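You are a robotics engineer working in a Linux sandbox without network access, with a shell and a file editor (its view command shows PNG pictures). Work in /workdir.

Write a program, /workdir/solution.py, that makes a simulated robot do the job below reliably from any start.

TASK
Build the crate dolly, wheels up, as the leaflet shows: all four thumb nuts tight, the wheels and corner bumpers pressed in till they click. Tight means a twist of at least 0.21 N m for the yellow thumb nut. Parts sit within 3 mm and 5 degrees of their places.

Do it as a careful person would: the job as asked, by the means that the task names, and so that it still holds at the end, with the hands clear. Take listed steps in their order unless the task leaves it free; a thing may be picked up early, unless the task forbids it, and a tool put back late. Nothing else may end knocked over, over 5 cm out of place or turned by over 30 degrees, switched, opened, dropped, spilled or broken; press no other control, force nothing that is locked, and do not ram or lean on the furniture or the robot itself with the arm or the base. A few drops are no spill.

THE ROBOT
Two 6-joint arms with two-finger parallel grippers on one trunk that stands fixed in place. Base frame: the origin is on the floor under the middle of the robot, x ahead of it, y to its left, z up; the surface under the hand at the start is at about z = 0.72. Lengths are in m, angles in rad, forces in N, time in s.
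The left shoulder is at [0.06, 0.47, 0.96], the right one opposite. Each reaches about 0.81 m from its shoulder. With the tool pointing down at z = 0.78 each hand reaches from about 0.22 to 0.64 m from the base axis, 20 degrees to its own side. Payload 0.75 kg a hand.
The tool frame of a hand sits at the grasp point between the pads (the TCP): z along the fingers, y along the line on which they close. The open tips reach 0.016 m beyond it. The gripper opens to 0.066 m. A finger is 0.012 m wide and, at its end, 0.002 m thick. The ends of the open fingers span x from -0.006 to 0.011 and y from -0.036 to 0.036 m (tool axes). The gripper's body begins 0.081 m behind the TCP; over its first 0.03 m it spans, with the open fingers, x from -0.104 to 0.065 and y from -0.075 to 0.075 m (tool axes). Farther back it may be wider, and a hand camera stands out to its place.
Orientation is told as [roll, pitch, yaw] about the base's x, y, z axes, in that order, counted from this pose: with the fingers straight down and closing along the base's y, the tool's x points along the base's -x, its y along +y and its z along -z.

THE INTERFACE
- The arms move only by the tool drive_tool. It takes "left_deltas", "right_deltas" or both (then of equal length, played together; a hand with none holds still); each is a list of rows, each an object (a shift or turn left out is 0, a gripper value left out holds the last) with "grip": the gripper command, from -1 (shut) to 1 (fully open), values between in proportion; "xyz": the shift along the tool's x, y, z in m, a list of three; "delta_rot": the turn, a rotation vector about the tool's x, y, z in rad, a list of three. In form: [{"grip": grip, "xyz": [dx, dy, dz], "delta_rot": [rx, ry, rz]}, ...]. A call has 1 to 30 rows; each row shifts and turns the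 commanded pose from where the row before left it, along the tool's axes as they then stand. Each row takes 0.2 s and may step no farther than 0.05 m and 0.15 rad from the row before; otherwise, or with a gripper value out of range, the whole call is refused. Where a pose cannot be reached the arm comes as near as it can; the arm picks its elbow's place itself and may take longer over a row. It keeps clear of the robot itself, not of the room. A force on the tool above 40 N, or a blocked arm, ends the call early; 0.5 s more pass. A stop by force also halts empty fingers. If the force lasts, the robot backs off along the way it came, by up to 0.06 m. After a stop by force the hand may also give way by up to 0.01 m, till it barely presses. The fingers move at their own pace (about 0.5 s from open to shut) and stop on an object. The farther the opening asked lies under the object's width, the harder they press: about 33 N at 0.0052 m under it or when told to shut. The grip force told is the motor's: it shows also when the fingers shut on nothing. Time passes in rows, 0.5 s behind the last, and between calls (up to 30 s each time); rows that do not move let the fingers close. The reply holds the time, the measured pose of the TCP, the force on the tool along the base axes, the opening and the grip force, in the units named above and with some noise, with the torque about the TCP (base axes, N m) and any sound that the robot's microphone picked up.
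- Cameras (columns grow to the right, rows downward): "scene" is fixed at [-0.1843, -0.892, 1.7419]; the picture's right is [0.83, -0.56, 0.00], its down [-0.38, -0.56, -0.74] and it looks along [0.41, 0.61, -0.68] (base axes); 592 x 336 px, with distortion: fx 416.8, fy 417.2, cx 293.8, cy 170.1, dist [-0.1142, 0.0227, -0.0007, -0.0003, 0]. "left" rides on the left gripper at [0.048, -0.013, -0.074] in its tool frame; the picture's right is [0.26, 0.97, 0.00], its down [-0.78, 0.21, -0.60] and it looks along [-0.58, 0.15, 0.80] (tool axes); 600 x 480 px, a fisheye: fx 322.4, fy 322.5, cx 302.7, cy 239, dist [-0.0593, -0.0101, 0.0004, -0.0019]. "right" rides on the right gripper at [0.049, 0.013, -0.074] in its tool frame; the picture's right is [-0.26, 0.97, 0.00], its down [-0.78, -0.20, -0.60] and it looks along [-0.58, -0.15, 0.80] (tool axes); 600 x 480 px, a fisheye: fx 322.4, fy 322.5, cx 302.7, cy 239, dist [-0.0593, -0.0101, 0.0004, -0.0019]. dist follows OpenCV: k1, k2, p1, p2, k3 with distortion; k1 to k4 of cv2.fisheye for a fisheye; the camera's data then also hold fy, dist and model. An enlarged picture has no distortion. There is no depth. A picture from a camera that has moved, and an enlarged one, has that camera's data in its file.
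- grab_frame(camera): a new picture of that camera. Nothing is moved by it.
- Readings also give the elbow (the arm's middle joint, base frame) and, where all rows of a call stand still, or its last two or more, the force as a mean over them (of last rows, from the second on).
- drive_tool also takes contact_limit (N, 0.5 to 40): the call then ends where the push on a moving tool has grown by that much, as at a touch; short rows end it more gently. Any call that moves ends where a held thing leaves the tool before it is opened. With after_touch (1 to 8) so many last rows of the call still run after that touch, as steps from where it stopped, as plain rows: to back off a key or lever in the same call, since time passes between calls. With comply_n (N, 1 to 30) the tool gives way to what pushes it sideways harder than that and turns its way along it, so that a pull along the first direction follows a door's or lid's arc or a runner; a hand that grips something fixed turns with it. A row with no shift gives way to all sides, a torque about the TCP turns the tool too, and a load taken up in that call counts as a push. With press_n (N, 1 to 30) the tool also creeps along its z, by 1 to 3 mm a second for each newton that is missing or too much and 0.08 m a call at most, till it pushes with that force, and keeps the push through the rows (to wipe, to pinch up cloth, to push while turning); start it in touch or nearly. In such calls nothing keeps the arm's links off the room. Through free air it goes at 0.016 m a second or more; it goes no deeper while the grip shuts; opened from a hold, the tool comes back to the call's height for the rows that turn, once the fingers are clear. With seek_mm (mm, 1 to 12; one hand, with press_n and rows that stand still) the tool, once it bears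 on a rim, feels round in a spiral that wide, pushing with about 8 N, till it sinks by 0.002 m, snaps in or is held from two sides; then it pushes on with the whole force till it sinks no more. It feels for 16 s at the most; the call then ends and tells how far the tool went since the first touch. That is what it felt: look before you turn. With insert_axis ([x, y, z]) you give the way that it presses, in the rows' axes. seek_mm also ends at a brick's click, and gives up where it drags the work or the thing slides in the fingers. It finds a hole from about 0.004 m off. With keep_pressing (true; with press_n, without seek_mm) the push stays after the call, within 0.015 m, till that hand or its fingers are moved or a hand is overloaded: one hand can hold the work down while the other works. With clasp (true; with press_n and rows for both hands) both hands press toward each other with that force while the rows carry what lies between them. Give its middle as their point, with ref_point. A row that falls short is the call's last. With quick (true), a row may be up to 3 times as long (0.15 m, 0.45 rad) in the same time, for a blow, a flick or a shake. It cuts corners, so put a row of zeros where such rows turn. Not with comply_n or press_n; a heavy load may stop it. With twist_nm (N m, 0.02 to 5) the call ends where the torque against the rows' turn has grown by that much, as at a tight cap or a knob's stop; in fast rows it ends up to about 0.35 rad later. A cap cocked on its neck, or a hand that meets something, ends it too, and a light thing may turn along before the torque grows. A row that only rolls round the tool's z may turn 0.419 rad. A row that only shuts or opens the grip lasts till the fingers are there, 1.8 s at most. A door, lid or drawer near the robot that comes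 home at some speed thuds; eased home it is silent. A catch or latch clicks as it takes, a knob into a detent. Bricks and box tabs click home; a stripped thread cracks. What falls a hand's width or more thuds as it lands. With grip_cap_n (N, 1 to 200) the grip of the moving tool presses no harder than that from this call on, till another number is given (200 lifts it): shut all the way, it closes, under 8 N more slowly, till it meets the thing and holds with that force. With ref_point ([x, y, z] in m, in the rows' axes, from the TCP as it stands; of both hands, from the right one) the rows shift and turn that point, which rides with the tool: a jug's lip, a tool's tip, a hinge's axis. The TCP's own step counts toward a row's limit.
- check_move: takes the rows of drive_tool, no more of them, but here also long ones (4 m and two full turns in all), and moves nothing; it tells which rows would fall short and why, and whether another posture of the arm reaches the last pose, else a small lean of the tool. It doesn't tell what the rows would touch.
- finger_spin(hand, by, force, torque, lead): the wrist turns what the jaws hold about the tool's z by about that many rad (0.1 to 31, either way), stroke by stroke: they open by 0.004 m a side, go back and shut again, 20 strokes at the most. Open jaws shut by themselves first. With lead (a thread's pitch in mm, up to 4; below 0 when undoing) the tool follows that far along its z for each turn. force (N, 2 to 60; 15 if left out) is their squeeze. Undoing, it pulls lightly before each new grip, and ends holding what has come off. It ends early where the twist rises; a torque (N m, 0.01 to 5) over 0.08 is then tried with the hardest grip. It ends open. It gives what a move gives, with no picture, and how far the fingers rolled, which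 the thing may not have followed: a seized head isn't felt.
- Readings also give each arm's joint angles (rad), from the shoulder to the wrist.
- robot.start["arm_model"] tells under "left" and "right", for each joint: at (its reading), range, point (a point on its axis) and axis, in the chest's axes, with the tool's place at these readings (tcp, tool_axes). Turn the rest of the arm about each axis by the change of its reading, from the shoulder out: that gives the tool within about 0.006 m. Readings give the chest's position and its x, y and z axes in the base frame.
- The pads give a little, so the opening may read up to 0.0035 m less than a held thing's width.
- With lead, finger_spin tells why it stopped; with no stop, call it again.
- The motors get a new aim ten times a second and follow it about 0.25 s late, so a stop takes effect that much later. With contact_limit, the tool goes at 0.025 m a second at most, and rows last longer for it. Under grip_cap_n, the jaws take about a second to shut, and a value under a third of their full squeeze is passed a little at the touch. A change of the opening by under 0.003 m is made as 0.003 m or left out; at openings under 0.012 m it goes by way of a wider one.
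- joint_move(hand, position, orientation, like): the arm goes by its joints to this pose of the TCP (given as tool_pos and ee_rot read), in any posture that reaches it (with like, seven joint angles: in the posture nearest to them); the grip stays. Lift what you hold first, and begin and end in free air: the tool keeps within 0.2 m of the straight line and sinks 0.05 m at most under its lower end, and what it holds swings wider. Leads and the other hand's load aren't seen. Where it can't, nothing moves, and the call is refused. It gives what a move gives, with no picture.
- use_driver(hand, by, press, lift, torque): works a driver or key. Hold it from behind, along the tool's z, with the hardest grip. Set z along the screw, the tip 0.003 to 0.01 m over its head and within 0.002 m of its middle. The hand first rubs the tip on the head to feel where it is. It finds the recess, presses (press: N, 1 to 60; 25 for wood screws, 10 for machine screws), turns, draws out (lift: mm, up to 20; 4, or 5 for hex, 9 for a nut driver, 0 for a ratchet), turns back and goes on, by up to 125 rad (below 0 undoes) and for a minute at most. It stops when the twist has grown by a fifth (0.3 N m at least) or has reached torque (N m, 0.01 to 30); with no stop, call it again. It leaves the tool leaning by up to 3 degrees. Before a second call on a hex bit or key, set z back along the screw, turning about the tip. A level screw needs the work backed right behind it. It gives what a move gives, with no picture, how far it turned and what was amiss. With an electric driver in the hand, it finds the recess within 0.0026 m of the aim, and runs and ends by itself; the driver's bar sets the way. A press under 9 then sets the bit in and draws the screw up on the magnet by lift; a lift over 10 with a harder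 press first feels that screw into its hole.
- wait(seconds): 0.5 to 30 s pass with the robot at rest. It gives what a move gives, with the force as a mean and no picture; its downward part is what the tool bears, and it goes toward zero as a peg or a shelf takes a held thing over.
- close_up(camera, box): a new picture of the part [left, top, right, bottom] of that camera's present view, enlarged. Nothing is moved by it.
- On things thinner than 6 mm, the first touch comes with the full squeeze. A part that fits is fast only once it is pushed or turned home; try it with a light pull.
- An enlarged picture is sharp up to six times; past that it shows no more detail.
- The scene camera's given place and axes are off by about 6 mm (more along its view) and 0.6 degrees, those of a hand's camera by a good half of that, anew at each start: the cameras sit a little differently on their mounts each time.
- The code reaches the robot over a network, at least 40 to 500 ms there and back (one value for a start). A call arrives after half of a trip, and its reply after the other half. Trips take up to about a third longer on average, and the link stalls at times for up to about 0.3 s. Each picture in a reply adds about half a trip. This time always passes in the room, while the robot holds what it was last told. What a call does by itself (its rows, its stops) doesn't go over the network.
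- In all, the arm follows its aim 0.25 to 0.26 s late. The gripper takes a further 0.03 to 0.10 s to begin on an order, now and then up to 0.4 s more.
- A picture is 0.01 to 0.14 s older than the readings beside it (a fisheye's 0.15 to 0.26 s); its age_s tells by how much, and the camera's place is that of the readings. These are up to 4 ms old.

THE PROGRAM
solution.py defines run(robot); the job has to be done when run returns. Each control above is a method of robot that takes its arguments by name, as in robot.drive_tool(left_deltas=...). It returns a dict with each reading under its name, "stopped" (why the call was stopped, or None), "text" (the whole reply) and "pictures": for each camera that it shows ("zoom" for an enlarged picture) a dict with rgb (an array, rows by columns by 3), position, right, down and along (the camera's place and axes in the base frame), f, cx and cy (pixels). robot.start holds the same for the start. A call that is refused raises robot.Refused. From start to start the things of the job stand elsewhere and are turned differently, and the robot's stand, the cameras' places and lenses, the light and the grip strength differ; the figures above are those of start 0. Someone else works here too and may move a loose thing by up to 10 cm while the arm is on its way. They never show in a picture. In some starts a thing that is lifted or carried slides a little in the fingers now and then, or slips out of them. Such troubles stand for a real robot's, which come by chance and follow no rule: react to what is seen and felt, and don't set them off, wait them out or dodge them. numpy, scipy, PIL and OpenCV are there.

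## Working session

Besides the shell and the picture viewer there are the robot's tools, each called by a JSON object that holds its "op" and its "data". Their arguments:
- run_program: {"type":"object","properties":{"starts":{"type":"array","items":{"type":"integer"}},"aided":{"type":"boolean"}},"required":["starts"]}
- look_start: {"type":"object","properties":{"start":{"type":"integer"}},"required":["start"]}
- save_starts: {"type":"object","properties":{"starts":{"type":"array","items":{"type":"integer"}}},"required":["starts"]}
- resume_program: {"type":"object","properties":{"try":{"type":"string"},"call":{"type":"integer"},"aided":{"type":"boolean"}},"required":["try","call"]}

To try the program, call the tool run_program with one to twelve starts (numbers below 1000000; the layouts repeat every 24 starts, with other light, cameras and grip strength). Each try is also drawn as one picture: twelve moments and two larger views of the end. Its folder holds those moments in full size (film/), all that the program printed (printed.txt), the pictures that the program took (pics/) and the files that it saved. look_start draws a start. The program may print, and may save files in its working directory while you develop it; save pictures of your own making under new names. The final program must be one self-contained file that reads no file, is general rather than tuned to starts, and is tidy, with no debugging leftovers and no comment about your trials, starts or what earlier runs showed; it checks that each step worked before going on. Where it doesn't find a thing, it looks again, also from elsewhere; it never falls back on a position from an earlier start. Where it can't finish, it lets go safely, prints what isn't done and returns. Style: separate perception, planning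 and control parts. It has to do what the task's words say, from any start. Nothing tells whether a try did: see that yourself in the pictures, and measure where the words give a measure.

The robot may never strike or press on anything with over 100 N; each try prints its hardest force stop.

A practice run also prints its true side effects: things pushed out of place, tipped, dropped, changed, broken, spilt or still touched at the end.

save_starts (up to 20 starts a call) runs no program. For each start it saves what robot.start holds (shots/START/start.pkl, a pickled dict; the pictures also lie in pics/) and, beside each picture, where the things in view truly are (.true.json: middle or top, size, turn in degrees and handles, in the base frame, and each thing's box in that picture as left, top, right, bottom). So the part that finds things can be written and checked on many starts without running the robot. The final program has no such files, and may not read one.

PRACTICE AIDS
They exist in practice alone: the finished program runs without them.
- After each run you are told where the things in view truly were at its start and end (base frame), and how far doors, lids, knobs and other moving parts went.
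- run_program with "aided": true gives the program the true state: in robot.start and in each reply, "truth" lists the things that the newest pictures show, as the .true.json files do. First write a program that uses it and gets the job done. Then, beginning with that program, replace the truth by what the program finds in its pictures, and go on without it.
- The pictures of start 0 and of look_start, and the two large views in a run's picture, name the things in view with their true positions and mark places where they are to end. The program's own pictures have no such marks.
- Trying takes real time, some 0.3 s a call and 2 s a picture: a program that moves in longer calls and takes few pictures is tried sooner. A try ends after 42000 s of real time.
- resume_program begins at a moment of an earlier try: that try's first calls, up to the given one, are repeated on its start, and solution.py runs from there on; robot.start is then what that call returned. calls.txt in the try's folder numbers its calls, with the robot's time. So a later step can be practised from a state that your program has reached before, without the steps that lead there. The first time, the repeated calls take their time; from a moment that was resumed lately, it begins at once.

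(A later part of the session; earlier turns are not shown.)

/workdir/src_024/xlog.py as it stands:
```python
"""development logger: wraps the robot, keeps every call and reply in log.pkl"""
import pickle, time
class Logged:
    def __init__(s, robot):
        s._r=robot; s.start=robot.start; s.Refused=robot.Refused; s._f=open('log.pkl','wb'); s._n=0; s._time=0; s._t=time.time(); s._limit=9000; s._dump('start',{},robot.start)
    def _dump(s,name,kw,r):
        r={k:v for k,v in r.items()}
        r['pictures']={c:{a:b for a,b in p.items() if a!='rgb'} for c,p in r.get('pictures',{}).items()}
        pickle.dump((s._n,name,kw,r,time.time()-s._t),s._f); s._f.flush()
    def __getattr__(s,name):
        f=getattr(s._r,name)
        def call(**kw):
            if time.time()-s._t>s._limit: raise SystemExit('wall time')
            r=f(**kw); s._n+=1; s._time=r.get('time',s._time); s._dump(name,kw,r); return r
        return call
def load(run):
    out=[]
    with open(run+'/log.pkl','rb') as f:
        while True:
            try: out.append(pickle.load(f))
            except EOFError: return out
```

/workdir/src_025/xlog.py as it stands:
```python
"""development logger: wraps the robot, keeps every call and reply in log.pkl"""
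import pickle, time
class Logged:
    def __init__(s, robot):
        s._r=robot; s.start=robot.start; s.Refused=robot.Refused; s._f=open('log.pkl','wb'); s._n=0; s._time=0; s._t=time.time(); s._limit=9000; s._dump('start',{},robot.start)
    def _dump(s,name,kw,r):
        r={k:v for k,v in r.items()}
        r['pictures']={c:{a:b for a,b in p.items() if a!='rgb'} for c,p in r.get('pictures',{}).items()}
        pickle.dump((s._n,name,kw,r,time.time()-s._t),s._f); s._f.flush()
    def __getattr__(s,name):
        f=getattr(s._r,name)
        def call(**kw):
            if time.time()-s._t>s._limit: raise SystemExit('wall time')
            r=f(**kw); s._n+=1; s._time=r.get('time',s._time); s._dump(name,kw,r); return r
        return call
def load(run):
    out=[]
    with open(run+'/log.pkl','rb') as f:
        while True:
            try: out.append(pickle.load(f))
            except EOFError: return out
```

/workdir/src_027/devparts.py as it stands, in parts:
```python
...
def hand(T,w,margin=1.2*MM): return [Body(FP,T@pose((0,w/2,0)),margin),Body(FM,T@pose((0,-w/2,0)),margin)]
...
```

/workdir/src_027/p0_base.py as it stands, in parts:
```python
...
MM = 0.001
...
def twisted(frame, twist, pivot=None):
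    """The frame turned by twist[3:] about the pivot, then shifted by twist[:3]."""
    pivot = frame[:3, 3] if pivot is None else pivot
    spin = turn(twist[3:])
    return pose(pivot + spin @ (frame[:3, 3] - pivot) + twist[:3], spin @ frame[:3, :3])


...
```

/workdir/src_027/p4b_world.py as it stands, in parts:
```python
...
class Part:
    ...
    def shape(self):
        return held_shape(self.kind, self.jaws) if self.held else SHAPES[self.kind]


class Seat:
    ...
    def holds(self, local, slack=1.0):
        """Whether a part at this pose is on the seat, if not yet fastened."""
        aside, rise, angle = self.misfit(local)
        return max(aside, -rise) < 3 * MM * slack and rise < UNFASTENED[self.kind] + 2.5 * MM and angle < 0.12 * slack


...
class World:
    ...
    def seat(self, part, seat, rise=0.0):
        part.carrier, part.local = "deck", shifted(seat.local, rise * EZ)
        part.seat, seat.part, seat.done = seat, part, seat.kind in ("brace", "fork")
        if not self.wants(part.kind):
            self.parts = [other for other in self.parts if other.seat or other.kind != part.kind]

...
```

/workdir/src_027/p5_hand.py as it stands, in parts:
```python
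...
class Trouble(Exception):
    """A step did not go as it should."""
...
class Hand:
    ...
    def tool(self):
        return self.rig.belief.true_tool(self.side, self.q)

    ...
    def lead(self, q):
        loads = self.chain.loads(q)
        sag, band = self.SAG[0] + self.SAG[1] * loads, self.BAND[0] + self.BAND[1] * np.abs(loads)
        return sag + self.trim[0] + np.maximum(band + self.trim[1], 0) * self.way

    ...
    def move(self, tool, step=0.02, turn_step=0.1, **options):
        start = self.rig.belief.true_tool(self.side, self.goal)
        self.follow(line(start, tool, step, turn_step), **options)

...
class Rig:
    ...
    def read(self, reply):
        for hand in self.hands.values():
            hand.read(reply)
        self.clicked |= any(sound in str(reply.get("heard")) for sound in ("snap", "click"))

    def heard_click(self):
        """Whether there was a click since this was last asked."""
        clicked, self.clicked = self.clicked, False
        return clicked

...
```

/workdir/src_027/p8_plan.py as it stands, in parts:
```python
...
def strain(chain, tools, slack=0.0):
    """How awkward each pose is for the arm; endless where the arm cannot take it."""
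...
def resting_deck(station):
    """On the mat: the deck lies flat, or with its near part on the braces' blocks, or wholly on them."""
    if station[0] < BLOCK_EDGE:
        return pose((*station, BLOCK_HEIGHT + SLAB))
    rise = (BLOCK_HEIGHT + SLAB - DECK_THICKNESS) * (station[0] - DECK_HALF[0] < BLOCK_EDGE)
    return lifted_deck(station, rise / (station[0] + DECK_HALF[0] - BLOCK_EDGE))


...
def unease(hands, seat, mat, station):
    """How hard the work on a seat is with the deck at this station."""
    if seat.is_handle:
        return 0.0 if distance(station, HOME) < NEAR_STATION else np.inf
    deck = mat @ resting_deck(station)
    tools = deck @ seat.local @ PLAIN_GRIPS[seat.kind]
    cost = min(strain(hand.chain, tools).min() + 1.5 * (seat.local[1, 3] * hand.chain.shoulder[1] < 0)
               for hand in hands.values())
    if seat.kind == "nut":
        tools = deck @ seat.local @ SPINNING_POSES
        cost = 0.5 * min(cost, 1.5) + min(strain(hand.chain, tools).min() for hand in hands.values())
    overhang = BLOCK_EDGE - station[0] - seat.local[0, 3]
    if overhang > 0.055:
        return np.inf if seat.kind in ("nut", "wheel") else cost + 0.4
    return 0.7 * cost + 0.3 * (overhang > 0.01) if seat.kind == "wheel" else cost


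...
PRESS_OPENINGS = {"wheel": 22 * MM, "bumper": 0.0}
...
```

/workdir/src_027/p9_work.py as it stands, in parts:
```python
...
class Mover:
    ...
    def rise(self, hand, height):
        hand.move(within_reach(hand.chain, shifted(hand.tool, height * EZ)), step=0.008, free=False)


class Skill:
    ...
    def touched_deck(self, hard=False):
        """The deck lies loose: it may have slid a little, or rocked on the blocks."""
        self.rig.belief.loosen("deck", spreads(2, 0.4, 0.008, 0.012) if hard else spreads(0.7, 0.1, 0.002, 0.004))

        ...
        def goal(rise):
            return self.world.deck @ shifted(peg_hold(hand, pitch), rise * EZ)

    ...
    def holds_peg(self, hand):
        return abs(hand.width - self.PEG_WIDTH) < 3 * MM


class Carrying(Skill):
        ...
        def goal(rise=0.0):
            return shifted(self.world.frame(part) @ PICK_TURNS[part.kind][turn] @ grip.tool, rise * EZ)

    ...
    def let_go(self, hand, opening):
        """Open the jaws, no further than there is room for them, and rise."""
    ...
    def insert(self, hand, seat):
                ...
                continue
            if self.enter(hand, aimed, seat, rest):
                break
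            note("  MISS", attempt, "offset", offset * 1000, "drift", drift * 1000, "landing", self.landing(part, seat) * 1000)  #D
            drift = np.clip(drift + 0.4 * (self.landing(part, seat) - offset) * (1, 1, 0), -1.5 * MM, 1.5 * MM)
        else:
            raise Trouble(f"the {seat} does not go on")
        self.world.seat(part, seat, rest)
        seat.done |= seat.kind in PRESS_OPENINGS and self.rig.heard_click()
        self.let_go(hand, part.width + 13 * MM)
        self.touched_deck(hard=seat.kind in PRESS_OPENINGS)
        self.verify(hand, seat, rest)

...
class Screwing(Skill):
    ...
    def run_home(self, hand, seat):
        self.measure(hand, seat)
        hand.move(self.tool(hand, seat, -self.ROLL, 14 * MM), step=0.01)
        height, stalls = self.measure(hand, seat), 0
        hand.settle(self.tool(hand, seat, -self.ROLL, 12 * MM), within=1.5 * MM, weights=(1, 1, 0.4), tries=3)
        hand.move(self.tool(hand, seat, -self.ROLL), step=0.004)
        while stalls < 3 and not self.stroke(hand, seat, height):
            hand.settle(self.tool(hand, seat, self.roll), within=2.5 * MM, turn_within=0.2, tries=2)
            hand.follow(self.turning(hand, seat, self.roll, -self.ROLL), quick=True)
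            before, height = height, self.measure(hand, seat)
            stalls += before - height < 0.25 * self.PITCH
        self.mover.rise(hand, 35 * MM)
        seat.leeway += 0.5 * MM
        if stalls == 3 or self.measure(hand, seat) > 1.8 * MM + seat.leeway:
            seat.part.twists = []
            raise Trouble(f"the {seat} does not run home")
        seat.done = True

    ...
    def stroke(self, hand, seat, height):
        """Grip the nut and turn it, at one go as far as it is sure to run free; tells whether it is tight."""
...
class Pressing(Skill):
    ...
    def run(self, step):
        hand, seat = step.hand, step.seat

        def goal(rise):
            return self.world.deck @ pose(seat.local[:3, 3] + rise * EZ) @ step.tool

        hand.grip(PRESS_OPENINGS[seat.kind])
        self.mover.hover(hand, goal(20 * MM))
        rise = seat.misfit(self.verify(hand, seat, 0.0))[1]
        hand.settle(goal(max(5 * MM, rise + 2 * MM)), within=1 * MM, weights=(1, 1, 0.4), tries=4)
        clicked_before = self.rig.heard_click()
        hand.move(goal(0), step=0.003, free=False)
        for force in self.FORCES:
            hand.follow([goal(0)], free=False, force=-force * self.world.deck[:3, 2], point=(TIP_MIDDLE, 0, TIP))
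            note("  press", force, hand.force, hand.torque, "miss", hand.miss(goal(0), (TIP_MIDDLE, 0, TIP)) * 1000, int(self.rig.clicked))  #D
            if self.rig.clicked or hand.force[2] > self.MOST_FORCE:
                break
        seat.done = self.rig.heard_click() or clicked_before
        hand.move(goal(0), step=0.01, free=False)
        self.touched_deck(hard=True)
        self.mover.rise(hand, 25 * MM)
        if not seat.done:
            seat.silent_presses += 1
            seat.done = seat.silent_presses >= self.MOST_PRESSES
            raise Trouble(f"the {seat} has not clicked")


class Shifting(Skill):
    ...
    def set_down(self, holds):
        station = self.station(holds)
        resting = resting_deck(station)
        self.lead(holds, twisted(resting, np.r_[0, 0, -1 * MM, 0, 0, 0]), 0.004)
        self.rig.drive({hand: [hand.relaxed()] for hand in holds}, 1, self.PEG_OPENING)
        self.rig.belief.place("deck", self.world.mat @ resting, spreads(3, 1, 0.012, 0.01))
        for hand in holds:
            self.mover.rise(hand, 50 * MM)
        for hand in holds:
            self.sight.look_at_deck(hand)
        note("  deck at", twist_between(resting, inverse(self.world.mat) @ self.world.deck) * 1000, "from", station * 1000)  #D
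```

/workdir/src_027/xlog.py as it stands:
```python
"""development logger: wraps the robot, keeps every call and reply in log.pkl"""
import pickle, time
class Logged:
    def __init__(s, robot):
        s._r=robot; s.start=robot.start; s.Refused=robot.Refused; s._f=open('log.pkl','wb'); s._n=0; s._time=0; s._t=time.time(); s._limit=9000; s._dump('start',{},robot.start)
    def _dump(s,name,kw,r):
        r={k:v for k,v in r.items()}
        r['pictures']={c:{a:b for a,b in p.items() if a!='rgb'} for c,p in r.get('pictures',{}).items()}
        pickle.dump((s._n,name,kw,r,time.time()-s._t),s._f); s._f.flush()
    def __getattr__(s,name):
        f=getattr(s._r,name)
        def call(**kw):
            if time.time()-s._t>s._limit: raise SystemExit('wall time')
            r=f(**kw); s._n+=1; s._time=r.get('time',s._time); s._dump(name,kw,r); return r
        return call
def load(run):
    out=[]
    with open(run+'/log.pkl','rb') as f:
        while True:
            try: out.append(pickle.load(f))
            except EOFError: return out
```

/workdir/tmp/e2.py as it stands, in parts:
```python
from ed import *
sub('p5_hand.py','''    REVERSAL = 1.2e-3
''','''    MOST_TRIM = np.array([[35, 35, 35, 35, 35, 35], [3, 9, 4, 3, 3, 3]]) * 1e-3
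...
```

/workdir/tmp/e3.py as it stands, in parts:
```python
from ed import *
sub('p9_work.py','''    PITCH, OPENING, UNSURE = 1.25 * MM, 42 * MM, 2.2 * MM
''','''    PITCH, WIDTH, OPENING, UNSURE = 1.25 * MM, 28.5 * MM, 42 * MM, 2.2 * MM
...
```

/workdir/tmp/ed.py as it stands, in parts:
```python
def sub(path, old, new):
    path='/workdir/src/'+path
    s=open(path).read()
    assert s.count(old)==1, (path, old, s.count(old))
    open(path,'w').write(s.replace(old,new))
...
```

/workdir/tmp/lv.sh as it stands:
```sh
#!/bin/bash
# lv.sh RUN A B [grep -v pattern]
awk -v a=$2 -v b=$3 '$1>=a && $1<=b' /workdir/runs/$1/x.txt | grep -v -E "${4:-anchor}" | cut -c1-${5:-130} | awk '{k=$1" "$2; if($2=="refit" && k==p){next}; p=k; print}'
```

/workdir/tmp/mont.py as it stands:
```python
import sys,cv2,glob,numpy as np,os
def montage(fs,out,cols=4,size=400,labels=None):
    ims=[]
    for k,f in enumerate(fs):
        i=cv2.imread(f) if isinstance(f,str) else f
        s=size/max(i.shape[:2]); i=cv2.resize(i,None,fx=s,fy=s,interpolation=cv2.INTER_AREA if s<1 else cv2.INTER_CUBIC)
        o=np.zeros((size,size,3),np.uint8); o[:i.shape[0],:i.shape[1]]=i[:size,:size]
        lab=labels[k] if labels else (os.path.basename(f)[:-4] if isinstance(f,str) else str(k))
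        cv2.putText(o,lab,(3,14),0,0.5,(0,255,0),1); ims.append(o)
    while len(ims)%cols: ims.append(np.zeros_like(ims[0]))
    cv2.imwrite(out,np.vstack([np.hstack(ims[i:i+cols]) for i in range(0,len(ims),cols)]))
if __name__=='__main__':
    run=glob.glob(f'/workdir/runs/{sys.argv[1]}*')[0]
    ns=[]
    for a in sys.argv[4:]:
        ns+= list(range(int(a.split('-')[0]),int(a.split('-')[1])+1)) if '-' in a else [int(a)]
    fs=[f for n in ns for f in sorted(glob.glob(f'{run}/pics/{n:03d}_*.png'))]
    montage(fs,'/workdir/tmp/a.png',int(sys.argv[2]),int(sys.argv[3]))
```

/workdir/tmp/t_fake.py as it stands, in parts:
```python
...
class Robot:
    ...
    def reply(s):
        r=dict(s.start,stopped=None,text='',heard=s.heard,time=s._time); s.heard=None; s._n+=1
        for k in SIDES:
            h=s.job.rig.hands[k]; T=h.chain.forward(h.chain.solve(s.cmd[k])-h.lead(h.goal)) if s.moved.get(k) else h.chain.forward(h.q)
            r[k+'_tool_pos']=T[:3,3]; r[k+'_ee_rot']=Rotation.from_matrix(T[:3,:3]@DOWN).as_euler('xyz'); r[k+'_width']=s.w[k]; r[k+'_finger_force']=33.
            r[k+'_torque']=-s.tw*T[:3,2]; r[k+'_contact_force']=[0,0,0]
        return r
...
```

```bash
cd /workdir; tail -n +421 src/p8_plan.py; cat tmp/t_plan.py
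```

```text
    def fasten(self, seat):
        return cheapest((self.spin if seat.kind == "nut" else self.press)(hand, seat) for hand in self.hands.values())

    def blocks(self, part, seat):
        """Whether a loose part lies on a seat or close to it."""
        points = carry(self.world.deck @ seat.local, PART_POINTS[seat.kind])
        return part.carrier == "deck" and self.world.body(part).distance(points).min() < 4 * MM

    def work(self, seats):
        """The best step on these seats with the deck where it is; what lies in their way goes first."""
        empty = [seat for seat in seats if not seat.part]
        for part in self.world.loose():
            if any(self.blocks(part, seat) for seat in seats) and part.regrips < self.MOST_REGRIPS:
                step = empty and part.kind == empty[0].kind and self.bring([part], empty)
                step = step or self.put_away(part, (self.station,) * 2)
                if step and step.cost < self.HOPELESS:
                    return step
        step = cheapest(self.fasten(seat) for seat in seats if seat.part)
        return step or (self.bring(self.world.loose(empty[0].kind), empty) if empty else None)

    def extent(self):
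        """The corners of the deck with the loose parts that ride on it."""
        points = np.vstack([-DECK_HALF, DECK_HALF, *(carry(part.local, PART_POINTS[part.kind])[:, :2]
                                                     for part in self.world.loose() if part.carrier == "deck")])
        return points.min(0), points.max(0)

    def in_the_way(self, station):
        """The parts on the mat that the deck would come too close to, and those that it would take out of reach."""
        def hinders(part):
            if part.carrier == "deck":
                return self.reaches(part, self.station) and not self.reaches(part, station)
            gaps = clearances(carry(part.local, PART_POINTS[part.kind]), self.station, station, extent)
            return gaps.min() < min(14 * MM, gaps[0] - 1 * MM)

        extent = self.extent()
        return [part for part in self.world.loose() if hinders(part)]

    def shifting_pitch(self, station):
        return peg_pitch(self.hands.values(), (self.world.deck, self.world.mat @ resting_deck(station)))

    def worth(self, station, stages):
        """How much of the job can be done in its order at this station, less what it takes to get there."""
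        worth = -2.0 * len(self.in_the_way(station)) - 6 * np.abs(np.subtract(station, HOME)).sum()
        for seats in stages:
            costs = np.array([unease(self.hands, seat, self.world.mat, station) for seat in seats])
            worth += np.maximum(3 - costs, 0).sum()
            if costs.max() > self.EASY:
                break
        return worth

    def shift(self, station, parts):
        """The next step that takes the deck to this station, with these parts in its way."""
        self.target = station
        if not parts:
            return Shift(station, self.shifting_pitch(station))
        if all(part.regrips < self.MOST_REGRIPS for part in parts):
            return cheapest(self.put_away(part, (self.station, station)) for part in parts)

    def reaches(self, part, station):
        """Whether a hand can get at a part that rides on the deck, with the deck at this station."""
        frame = self.world.mat @ resting_deck(station) @ part.local
        tools = frame @ SYMMETRIES[part.kind][:, None] @ np.array([grip.tool for grip in GRIPS[part.kind]])
        return any(np.isfinite(strain(hand.chain, tools)[np.abs(tools[..., 2, 1]) < 0.25]).any()
                   for hand in self.hands.values())

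    def can_shift(self, station):
        return distance(station, self.station) > NEAR_STATION and self.shifting_pitch(station) is not None

    def move_deck(self, stages, helps):
        """The next step that takes the deck to the best of the stations that help; or None."""
        stations = [station for station in STATIONS
                    if self.failures[station,] < 2 and helps(station) and self.can_shift(station)]
        stuck = {part for part in self.world.loose() if part.regrips >= self.MOST_REGRIPS}
        for station in sorted(stations, key=lambda station: -self.worth(station, stages)):
            parts = self.in_the_way(station)
            step = stuck.isdisjoint(parts) and self.shift(station, parts)
            if step:
                return step
            stuck.update(parts if stuck.isdisjoint(parts) else ())
        self.target = None

    def is_stuck(self, part):
        relief = Relief(self.world, [part])
        return all(self.pick_costs(hand, part, relief).min() == np.inf for hand in self.hands.values())

    def make_room(self, part):
        """A step that takes a close neighbour away from this part; or None."""
        points = carry(self.world.frame(part), PART_POINTS[part.kind])
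        return cheapest(self.put_away(other, (self.station,) * 2) for other in self.world.loose()
                        if other is not part and self.world.body(other).distance(points).min() < 25 * MM)

    def improvise(self, stages):
        """Once for each impasse, and each time in another way: change something, so that a step may open up."""
        def serves(station):
            return any(unease(self.hands, seat, self.world.mat, station) < self.EASY for seat in stages[0])

        if not self.may_improvise:
            return None
        self.may_improvise = False
        needed, stuck = self.world.loose(stages[0][0].kind), list(filter(self.is_stuck, self.world.loose()))
        parts = [part for part in needed if part in stuck] or stuck or needed
        remedies = [lambda: cheapest(map(self.make_room, parts)), lambda: cheapest(map(self.shove, parts)),
                    lambda: self.move_deck(stages, serves)]
        return next(filter(None, (remedies[(self.impasses + 1 + k) % 3]() for k in range(3))), None)

    def next_step(self, stages):
        """The next step towards the open seats, given stage by stage; or None if there is none."""
        def eases_work(station):
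            return any(unease(self.hands, seat, self.world.mat, station) < min(self.EASY - 0.2, cost - 0.4)
                       for seat, cost in costs.items())

        def fetches_part(station):
            return any(self.reaches(part, station) and not self.reaches(part, self.station)
                       for part in self.world.loose(stages[0][0].kind) if part.carrier == "deck")

        step = self.target and self.can_shift(self.target) and self.shift(self.target, self.in_the_way(self.target))
        if step:
            return step
        self.target = None
        costs = {seat: unease(self.hands, seat, self.world.mat, self.station) for seat in stages[0]}
        return (self.work([seat for seat in stages[0] if costs[seat] < self.EASY])
                or self.move_deck(stages, eases_work)
                or self.work([seat for seat in stages[0] if costs[seat] < np.inf])
                or self.move_deck(stages, fetches_part)
                or self.improvise(stages))
import sys; sys.path.insert(0,'/workdir/src')
import pickle,time,types
from p6_sight import *
from p8_plan import *
OFF={0:(0,0),2:(0,0),9:(0,0),11:(0,0),17:(0,0),1:(0,-.05),4:(0,.05),20:(0,.05),13:(0,-.1),3:(.05,.05),7:(.05,.05),12:(.05,.05),15:(.05,.05),16:(.05,.05),21:(.05,0),23:(.05,0),8:(.05,-.05),22:(.05,-.05),6:(.05,-.1),5:(.1,.05),14:(.1,.05),18:(.1,.1),19:(.1,-.05),10:(.1,-.1)}
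def setup(lay,off=None):
    rig=Rig(types.SimpleNamespace(start=pickle.load(open('/workdir/shots/0/start.pkl','rb')))); w=World(rig.belief); Sight(rig,w); o=OFF[lay] if off is None else off
    M=pose((.441+o[0],-.03+o[1],.726)); rig.belief.frames['mat']=M; rig.belief.frames['deck']=M@DECK_HOME
    _,parts=pickle.load(open(f'/workdir/tmp/layout{lay}.pkl','rb'))
    for y in (-.172,.172): w.parts.append(Part('brace','mat',pose((BLOCK_X,y,BLOCK_HEIGHT)),.8))
    for k,F in parts:
        if k=='brace' or (k!='wheel' and F[2,2]<.7) or F[0,3]+.441+OFF[lay][0]<.243: continue
        w.parts.append(Part(k,'mat',F,.8))
    return rig,w
def lean(T): return math.degrees(math.acos(-T[2,2]))
def sim(lay,off=None):
    rig,w=setup(lay,off); P=Planner(rig.hands,w); out=[]; t=time.time(); at={s:tool_pose(0,0,(.3,.5*g,.95)) for s,g in (('left',1),('right',-1))}
    out.append(str([len(w.loose(k)) for k in KINDS])); rises=[]
    def go(h,T):
        r=route(h,at[h.side],T,Relief(w)); at[h.side]=T
        if r is None: out.append('NOROUTE')
        elif h.load: rises.append(max(x[2,3] for x in r))
    for n in range(70):
        stages=w.stages()
        if not stages: break
        if not w.loose(stages[0][0].kind) and not any(s.part for s in stages[0]):
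            out.append('MISSING '+stages[0][0].kind)
            for s in stages[0]: s.done=True
            continue
        st=P.next_step(stages)
        if st is None:
            out.append('STUCK '+stages[0][0].kind+str([s.name for s in stages[0]])+str([(p.local[:3,3]*1000).round() for p in w.loose(stages[0][0].kind)]))
            for s in stages[0]: s.done=True
        elif isinstance(st,Shift): rig.belief.frames['deck']=w.mat@resting_deck(st.station); out.append("<<%d,%d p%d>>"%(*np.round(np.array(st.station)*1000),st.pitch))
        elif isinstance(st,Fasten): st.seat.done=True; out.append('f%s%s'%(st.hand.side[0],round(lean(w.deck@st.tool)) if st.tool is not None else 'P%s'%st.peg_pitch))
        else:
            h,p=st.hand,st.part; T=w.frame(p)@PICK_TURNS[p.kind][st.turn]@st.grip.tool; a=lean(T); go(h,shifted(T,HOVER*EZ))
            F=w.deck@st.seat.local if st.seat else w.carrier_frame(st.spot.carrier)@st.spot.local
            p.carrier=h.side; p.local=inverse(st.grip.tool); h.load=p; h.width=st.grip.width
            c=grip_costs(h,p.kind,F,Relief(w))[GRIPS[p.kind].index(st.grip)]; T=F@SYMMETRIES[p.kind][c.argmin()]@st.grip.tool; go(h,shifted(T,HOVER*EZ)); h.load=None
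            if st.seat:
                w.put(p,F,'deck'); p.seat=st.seat; st.seat.part=p; st.seat.done=p.kind in('brace','fork'); d=''.join(x[0] for x in st.seat.name.split())
            else: w.put(p,F,st.spot.carrier); p.regrips+=1; d='@%s%d,%d'%(st.spot.carrier[0],*np.round(st.spot.local[:2,3]*1000))
            out.append('%s%s:%s%d/%d%s'%(h.side[0].upper(),p.kind[:2],d,round(a),round(lean(T)),'!%.0f'%st.cost if st.cost>6 else ''))
    print(lay,OFF[lay] if off is None else off,'%.0fs n%d top%.0f'%(time.time()-t,n,max(rises)*1000),' '.join(out),flush=True)
if __name__=='__main__':
    for a in sys.argv[1:]:
        a=a.split(':'); sim(int(a[0]),OFF[int(a[1])] if len(a)>1 else None)
```

```bash
cd /workdir/tmp; f(){ python3 t_plan.py "$@" | sed -E 's/ [LR](fo|wh|bu|br):[^ ]*//g; s/ f[lr][0-9]+//g'; }; (f 0 1 4 13 3 21 > p_a.txt & f 8 6 5 18 19 10 > p_b.txt; wait); cat p_a.txt p_b.txt
cat > e1.py <<'E'
from ed import *
sub('p8_plan.py','cost = 0.5 * min(cost, 1.5) + min(strain(hand.chain, tools).min() for hand in hands.values())','cost = 0.5 * min(cost, 1.5) + 1.4 * min(strain(hand.chain, tools).min() for hand in hands.values())')
E
python3 e1.py;  (f 0 1 4 13 3 21 > p_a.txt & f 8 6 5 18 19 10 > p_b.txt; wait); cat p_a.txt p_b.txt
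```

```text
0 (0, 0) 8s n32 top862 [2, 4, 4, 4, 4] Lnu:nl0/0 flP8 Rnu:nr8/8 frP8 <<-50,22 p8>> Lnu:fl1/1 flP8 Rnu:fr12/11 frP8 <<40,0 p8>>
1 (0, -0.05) 6s n32 top861 [2, 4, 4, 4, 4] Rnu:fr7/8 frP8 Lnu:nl8/8 frPNone Rnu:nr8/8 frP8 <<-50,55 p8>> Lnu:fl12/11 flP8 <<40,0 p8>>
4 (0, 0.05) 7s n32 top850 [2, 4, 4, 4, 4] Rnu:nr1/0 frP8 Lnu:nl12/12 flP8 <<-50,-11 p8>> Rnu:fr1/1 frP8 Lnu:fl3/7 flP8 <<40,0 p8>>
13 (0, -0.1) 7s n32 top919 [2, 4, 3, 4, 4] <<-94,33 p-8>> Rnu:fr8/6 frP-8 Lnu:fl12/10 frPNone Rnu:nr18/15 frP-8 MISSING nut <<40,0 p-8>>
3 (0.05, 0.05) 8s n34 top862 [2, 4, 4, 4, 4] <<-94,-22 p8>> Rnu:fr0/2 frP8 Lnu:fl0/2 flP8 Lnu:nl4/2 flP8 Rnu:nr14/44 frP8 <<40,0 p8>>
21 (0.05, 0) 11s n37 top866 [2, 4, 4, 4, 4] Lnu:@m-20,2750/0 <<-94,11 p8>> Rnu:fr1/2 frP8 Lnu:fl8/6 flP8 Lnu:nl5/2 flP8 Rnu:nr12/10 frP8 <<40,0 p8>>
8 (0.05, -0.05) 11s n38 top866 [2, 4, 4, 4, 4] <<-94,-33 p8>> Rnu:fr0/2 frP8 Lnu:nl7/6 flP8 Lnu:fl24/23 frPNone Rnu:nr21/15 frP8 <<40,0 p8>>
6 (0.05, -0.1) 9s n33 top866 [2, 4, 4, 4, 4] <<-94,-11 p8>> Rnu:fr0/2 frP8 Rnu:nr1/2 frP8 Lnu:nl12/10 frPNone Rnu:fl30/30 frPNone <<40,0 p8>>
5 (0.1, 0.05) 7s n33 top866 [2, 4, 3, 4, 4] <<-94,22 p8>> Lnu:fl7/6 flP8 Rnu:nr0/2 frP8 Lnu:nl9/6 flP8 MISSING nut <<40,0 p8>>
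18 (0.1, 0.1) 7s n36 top868 [2, 3, 4, 4, 4] Lnu:@m-100,3300/0 <<-94,-11 p8>> MISSING fork Lnu:fl0/2 flP8 Rnu:nr1/2 frP8 Lnu:nl12/10 flP8 <<-135,-55 p8>> Rnu:fr8/8 frP8 <<-50,0 p8>> <<40,0 p8>>
19 (0.1, -0.05) 10s n35 top864 [2, 4, 4, 4, 4] <<-94,0 p8>> Rnu:fr0/2 frP8 Lnu:nl7/6 flP8 Rnu:nr8/6 frP8 <<-135,55 p8>> Lnu:fl8/8 flP8 <<-50,11 p8>> <<40,0 p8>>
10 (0.1, -0.1) 10s n37 top867 [2, 4, 4, 4, 4] <<-94,22 p8>> Rnu:fr22/22 frP8 Lnu:nl9/13 frPNone Rnu:nr30/30 frP8 <<-94,-55 p8>> Lnu:@m-140,2200/0 Rnu:fl24/22 frPNone <<-135,22 p8>> <<40,0 p8>>
0 (0, 0) 7s n32 top862 [2, 4, 4, 4, 4] Lnu:nl0/0 flP8 Rnu:nr8/8 frP8 <<-50,22 p8>> Lnu:fl1/1 flP8 Rnu:fr12/11 frP8 <<40,0 p8>>
1 (0, -0.05) 9s n32 top861 [2, 4, 4, 4, 4] Rnu:fr7/8 frP8 Lnu:nl8/8 frPNone Rnu:nr8/8 frP8 <<-72,55 p8>> Lnu:fl12/11 flP8 <<40,0 p8>>
4 (0, 0.05) 8s n32 top850 [2, 4, 4, 4, 4] Rnu:nr1/0 frP8 Lnu:nl12/12 flP8 <<-50,-11 p8>> Rnu:fr1/1 frP8 Lnu:fl3/7 flP8 <<40,0 p8>>
13 (0, -0.1) 9s n32 top919 [2, 4, 3, 4, 4] <<-94,33 p-8>> Rnu:fr8/6 frP-8 Lnu:fl12/10 frPNone Rnu:nr18/15 frP-8 MISSING nut <<40,0 p-8>>
3 (0.05, 0.05) 8s n34 top862 [2, 4, 4, 4, 4] <<-94,-22 p8>> Rnu:fr0/2 frP8 Lnu:fl0/2 flP8 Lnu:nl4/2 flP8 Rnu:nr14/44 frP8 <<40,0 p8>>
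21 (0.05, 0) 10s n37 top866 [2, 4, 4, 4, 4] Lnu:@m-20,2750/0 <<-94,11 p8>> Rnu:fr1/2 frP8 Lnu:fl8/6 flP8 Lnu:nl5/2 flP8 Rnu:nr12/10 frP8 <<40,0 p8>>
8 (0.05, -0.05) 13s n38 top866 [2, 4, 4, 4, 4] <<-94,-55 p8>> Rnu:fr0/2 frP8 Lnu:nl7/7 frPNone Rnu:nr21/15 frP8 Lnu:fl31/30 frPNone <<40,0 p8>>
6 (0.05, -0.1) 8s n33 top866 [2, 4, 4, 4, 4] <<-94,-11 p8>> Rnu:fr0/2 frP8 Rnu:nr1/2 frP8 Lnu:nl12/10 frPNone Rnu:fl30/30 frPNone <<40,0 p8>>
5 (0.1, 0.05) 10s n33 top866 [2, 4, 3, 4, 4] <<-94,22 p8>> Lnu:fl7/6 flP8 Rnu:nr0/2 frP8 Lnu:nl9/6 flP8 MISSING nut <<40,0 p8>>
18 (0.1, 0.1) 8s n36 top868 [2, 3, 4, 4, 4] Lnu:@m-100,3300/0 <<-94,-11 p8>> MISSING fork Lnu:fl0/2 flP8 Rnu:nr1/2 frP8 Lnu:nl12/10 flP8 <<-135,-55 p8>> Rnu:fr8/8 frP8 <<-50,0 p8>> <<40,0 p8>>
19 (0.1, -0.05) 7s n35 top866 [2, 4, 4, 4, 4] <<-94,0 p8>> Rnu:fr0/2 frP8 Lnu:nl7/6 flP8 Rnu:nr8/6 frP8 <<-135,-55 p8>> Lnu:fl31/31 frPNone <<-50,11 p8>> <<40,0 p8>>
10 (0.1, -0.1) 8s n37 top867 [2, 4, 4, 4, 4] <<-94,22 p8>> Rnu:fr22/22 frP8 Lnu:nl9/13 frPNone Rnu:nr30/30 frP8 <<-94,-55 p8>> Lnu:@m-140,2200/0 Rnu:fl24/22 frPNone <<-135,22 p8>> <<40,0 p8>>
```

```bash
cd /workdir/tmp; cat > e1.py <<'E'
from ed import *
sub('p8_plan.py','cost = 0.5 * min(cost, 1.5) + 1.4 * min(strain(hand.chain, tools).min() for hand in hands.values())','cost = 0.5 * min(cost, 1.5) + min(strain(hand.chain, tools).min() for hand in hands.values())')
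sub('p9_work.py','''        while stalls < 3 and not self.stroke(hand, seat, height):
''','''        while stalls < 3 and not self.stroke(hand, seat, height):
            if strain(hand.chain, self.tool(hand, seat, 0.0), 1 * MM) == np.inf:
                self.mover.rise(hand, 35 * MM)
                raise Trouble("the deck has crept out of reach")
''')
sub('p5_hand.py','''        self.clicked |= any(sound in str(reply.get("heard")) for sound in ("snap", "click"))
''','''        heard = str(reply.get("heard"))
        self.clicked = (self.clicked or "snap" in heard or "click" in heard) and "pop" not in heard
''')
sub('p5_hand.py','''"""Whether there was a click since this was last asked."""''','''"""Whether a part has clicked home since this was last asked, and has not popped out again."""''')
sub('p9_work.py','''        seat.done |= seat.kind in PRESS_OPENINGS and self.rig.heard_click()
        self.let_go(hand, part.width + 13 * MM)
''','''        self.let_go(hand, part.width + 13 * MM)
        seat.done |= seat.kind in PRESS_OPENINGS and self.rig.heard_click()
''')
sub('p9_work.py','''        seat.done = self.rig.heard_click() or clicked_before
        hand.move(goal(0), step=0.01, free=False)
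        self.touched_deck(hard=True)
        self.mover.rise(hand, 25 * MM)
''','''        try:
            hand.move(goal(0), step=0.01, free=False)
            self.mover.rise(hand, 25 * MM)
        finally:
            seat.done = self.rig.heard_click() or clicked_before
            self.touched_deck(hard=True)
''')
sub('p9_work.py','''        station = self.station(holds)
        resting = resting_deck(station)
        self.lead(holds, twisted(resting, np.r_[0, 0, -1 * MM, 0, 0, 0]), 0.004)
''','''        bearers = {hand: hold for hand, hold in holds.items() if self.holds_peg(hand)}
        station = self.station(bearers or holds)
        resting = resting_deck(station)
        if bearers:
            self.lead(bearers, twisted(resting, np.r_[0, 0, -1 * MM, 0, 0, 0]), 0.004)
''')
E
python3 e1.py; bash lv.sh 033_start115 1199 1232 'anchor mat' 170; cat t_v.py; sed -n 60,175p ../src/p4b_world.py
```

```text
1199 CHECKPOINT t=1884 cpu=142
1199 STEP carry left bumper [152.7 388.9  -2.2] grip 4 cost 3.8 to far left
1201 go right 16 [ 305.  -500.   955.7] lean 0 q [-1.2 -3.1 22.5  0.4 12.  -0.7] miss [  1.7  -5.3   1.5  -0.  -10.2   1.1]
1202 go left 18 [688.7 310.7 791.8] lean 32 q [-3.2  9.6 10.2  4.   6.9 -7.8] miss [-1.5 -3.4  0.4  1.9 -0.1 -5.4]
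1204   refit bumper 0.88 86 [-1.6 -1.1 -1.   1.1 -5.1 13. ]
1206   refit bumper 0.67 94 [ -1.1  -0.7   0.1   1.9 -12.2  -2.9]
1211   at grip [-1.4  0.7 -1.2  1.5  3.1  0.2]
1212   gripped 33.90 11.70
1214 go left 17 [610.4 106.8 810.5] lean 30 q [-4.9 10.1  8.5 -4.2  8.5  8.1] miss [-0.1  0.5  1.4 -2.4  5.6 -2.4]
1215   anchor deck 0.48 537 [-1.9 -1.6 -1.5 -0.8 -4.3 -5.2] 
1215   refit bumper 0.89 73 [ -0.1   0.4  -0.1 -16.3  -6.5  -0.4]
1217   anchor deck 0.47 385 [-0.2 -0.1  0.3 -2.5 -0.4 -3.3] 
1217   refit bumper 0.87 72 [-0.4  0.6  0.5 10.2  3.9  0.2]
1223   lined up [ 0.3  0.2  0.5  3.   0.5 -1.1]
1224   lower 7.30 lag 7.07 [-0.6  1.   4.9]
1225 STOP ['stopped in row 3 (left hand): it sank and bears again, or is held from two sides; the commanded pose is now the measured one']
1226   SEEK -0.33 [ 2.  -3.7] [-7.6  4.6 -1.4]
1227   anchor deck 0.48 312 [-1.5  2.2  0.4 -0.3  3.9 -1.9] 
1227   refit bumper 0.17 74 [-0.4 -0.2 -0.   1.9  5.7 -0.9]
1227   SWUNG [  2.3  -0.1  -7.    3.2 547.3  -3.5]
1228   down [  3.7  27.7 518.4] [ 8.4 -4.1 -6.3]
1228   MISS 0 offset [0. 0. 0.] drift [-0. -0. -0.] landing [-2.6  2.6 27.7]
1230   anchor deck 0.50 424 [-0.7 -1.3  0.7 -0.5 -0.9 -6.6] 
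1230   refit bumper 0.59 70 [-0.1  0.1 -0.1 21.2 16.9 -2.1]
1230 TROUBLE the bumper has slid too far in the hand 
1230 CHECKPOINT t=1932 cpu=146
1232 go left 37 [587.8 206.3 793.4] lean 26 q [ -3.1   9.4  10.3  -5.3  10.4 -16.1] miss [ 0.6  0.4  1.   2.3 -1.1  3. ]
# t_v.py RUN_startS:call ... -> a.png : deck + all parts overlay, as believed offline
from off import *
ims=[];lab=[]
for a in sys.argv[1:]:
    run,n=a.split(':'); job,v=at(run,int(n))
    ims.append(overlay(v,[job.world.body('deck'),*[job.world.body(p) for p in job.world.parts if p.seat]],())); lab.append(a)
montage(ims,'a.png',min(3,len(ims)),640,lab)
        name = rows[sx] + (" left" if sy > 0 else " right")
        fork = Seat("fork", name, pose((sx * ROW, sy * PIN, BRACE_THICKNESS), about_z((1 - sy) * math.pi / 2)))
        seats += [fork,
                  Seat("nut", name, pose((sx * ROW, sy * STUD, BRACE_THICKNESS + PLATE_THICKNESS))),
                  Seat("wheel", name, fork.local @ pose((0, 0, AXLE_HEIGHT), Z_TO_X)),
                  Seat("bumper", name, pose((sx * PEG_X, sy * PEG_Y, 0)))]
    return seats


class World:
    def __init__(self, belief):
        self.belief = belief
        self.parts = []
        self.seats = make_seats()
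        self.last_seen, self.dropped, self.absent = {}, set(), []
        self.deck_found = True

    @property
    def mat(self):
        return self.belief.frames["mat"]

    @property
    def deck(self):
        return self.belief.frames["deck"]

    def carrier_frame(self, carrier):
        if carrier in self.belief.frames:
            return self.belief.frames[carrier]
        return self.belief.true_tool(carrier, self.belief.angles[carrier])

    def frame(self, part):
        return self.carrier_frame(part.carrier) @ part.local

    def put(self, part, frame, carrier=None):
        part.carrier = carrier or ("deck" if self.over_deck(frame[:3, 3]) else "mat")
        part.local = inverse(self.carrier_frame(part.carrier)) @ frame

    def forget(self, part):
        self.unseat(part)
        self.parts.remove(part)
        self.last_seen[part.kind] = self.frame(part)[:3, 3]

    def lose(self, part):
        """Forget a part that may have fallen."""
        self.forget(part)
        self.dropped.add(part.kind)

    def miss(self, part):
        """Forget a part that the hand did not find in its place."""
        self.forget(part)
        part.absences += 1
        self.absent.append(part)

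    def is_at(self, part, kind, frame):
        middles = carry(frame, MIDDLES[kind]), carry(self.frame(part), MIDDLES[kind])
        return part.kind == kind and distance(*middles) < 15 * MM

    def seat(self, part, seat, rise=0.0):
        part.carrier, part.local = "deck", shifted(seat.local, rise * EZ)
        part.seat, seat.part, seat.done = seat, part, seat.kind in ("brace", "fork")
        if not self.wants(part.kind):
            self.parts = [other for other in self.parts if other.seat or other.kind != part.kind]

    def wants(self, kind):
        return any(seat.kind == kind and not seat.part for seat in self.seats)

    def unseat(self, part):
        if part.seat:
            part.seat.part, part.seat.done, part.seat = None, False, None

    def missing(self, kind):
        return COUNTS[kind] - sum(part.kind == kind for part in self.parts)

    def loose(self, kind=None):
        return [part for part in self.parts if not (part.seat or part.held) and kind in (None, part.kind)]

    def stages(self):
        """The open seats in the leaflet's order; last come the near pegs, by which the deck is moved."""
        stages = [[seat for seat in self.seats if (seat.kind, seat.is_handle, seat.done) == (kind, last, False)]
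                  for kind in KINDS for last in (False, True)]
        return [seats for seats in stages if seats]

    def over_deck(self, points):
        local = carry(inverse(self.deck), points)
        return (np.abs(local[..., :2]) < DECK_HALF).all(-1)

    def over_mat(self, points, margin=0.0):
        return (np.abs(carry(inverse(self.mat), points)[..., :2]) < MAT_HALF + margin).all(-1)

    def ground(self, points):
        """The height of the table, the mat or the deck under these points."""
        flat = np.asarray(points)[..., :2]
        deck, mat = (top[2, 3] - (flat - top[:2, 3]) @ top[:2, 2] / top[2, 2] for top in (self.deck, self.mat))
        level = np.concatenate([flat, mat[..., None]], -1)
        return np.where(self.over_deck(level), deck, mat - MAT_THICKNESS * ~self.over_mat(level))

    def body(self, thing, margin=-0.3 * MM, weight=1.0):
        if thing in ("mat", "deck"):
            return Body(SHAPES[thing], self.belief.frames[thing], margin, weight)
        return Body(thing.shape, self.frame(thing), margin, weight)

    def bodies(self, margin=0.0, without=()):
        return [self.body(thing, margin) for thing in ("deck", *self.parts) if thing not in without]
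```

```bash
cd /workdir/tmp; cat t_zoom.py; cat > t_o.py <<'E'
# t_o.py x0,y0,x1,y1 cols RUN_startS:call ... : crops of the overlays saved in the run (last overlay of each call)
import sys,glob,cv2,numpy as np
box=[2*int(x) for x in sys.argv[1].split(',')]; cols=int(sys.argv[2]); ims=[]
for a in sys.argv[3:]:
    run,n=a.split(':')[:2]; fs=sorted(glob.glob('/workdir/runs/%s/o%04d_*.jpg'%(run,int(n))),key=__import__('os').path.getmtime)
    im=cv2.imread(fs[0])[box[1]:box[3],box[0]:box[2]]; im=np.uint8(255*(im/255.)**0.6); w=1600//cols; im=cv2.resize(im,(w,w*im.shape[0]//im.shape[1]),interpolation=cv2.INTER_AREA)
    cv2.putText(im,a[9:],(5,20),0,.6,(0,0,255),2); ims.append(im)
while len(ims)%cols: ims.append(ims[0]*0)
cv2.imwrite('a.png',np.vstack([np.hstack(ims[i:i+cols]) for i in range(0,len(ims),cols)]))
E
python3 t_o.py 130,90,470,400 4 033_start115:1206 033_start115:1215 033_start115:1217 033_start115:1227 $(for c in $(bash lv.sh 033_start115 1298 1375 | grep "refit bumper" | awk '{print $1}' | uniq | sed -n '2,5p;8,11p'); do echo 033_start115:$c; done)
```

```text
import sys,glob,cv2,numpy as np
sys.path.insert(0,'/workdir/src'); sys.path.insert(0,'/workdir/tmp')
from xlog import load
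from mont import montage
def pics(run):
    d='/workdir/runs/'+run; log=load(d); fs=sorted(glob.glob(d+'/pics/*.png'),key=lambda f:int(f.split('/')[-1].split('_')[0]))[3:]
    ns=[n for n,name,kw,r,t in log if name in('grab_frame','close_up')]
    return dict(zip(ns,fs))
if __name__=='__main__':
    P=pics(sys.argv[1]); box=[int(v) for v in sys.argv[2].split(',')]
    ns=[int(a) for a in sys.argv[3:]]
    montage([cv2.imread(P[n])[box[1]:box[3],box[0]:box[2]] for n in ns],'/workdir/tmp/a.png',min(3,len(ns)),400,[str(n) for n in ns])
```

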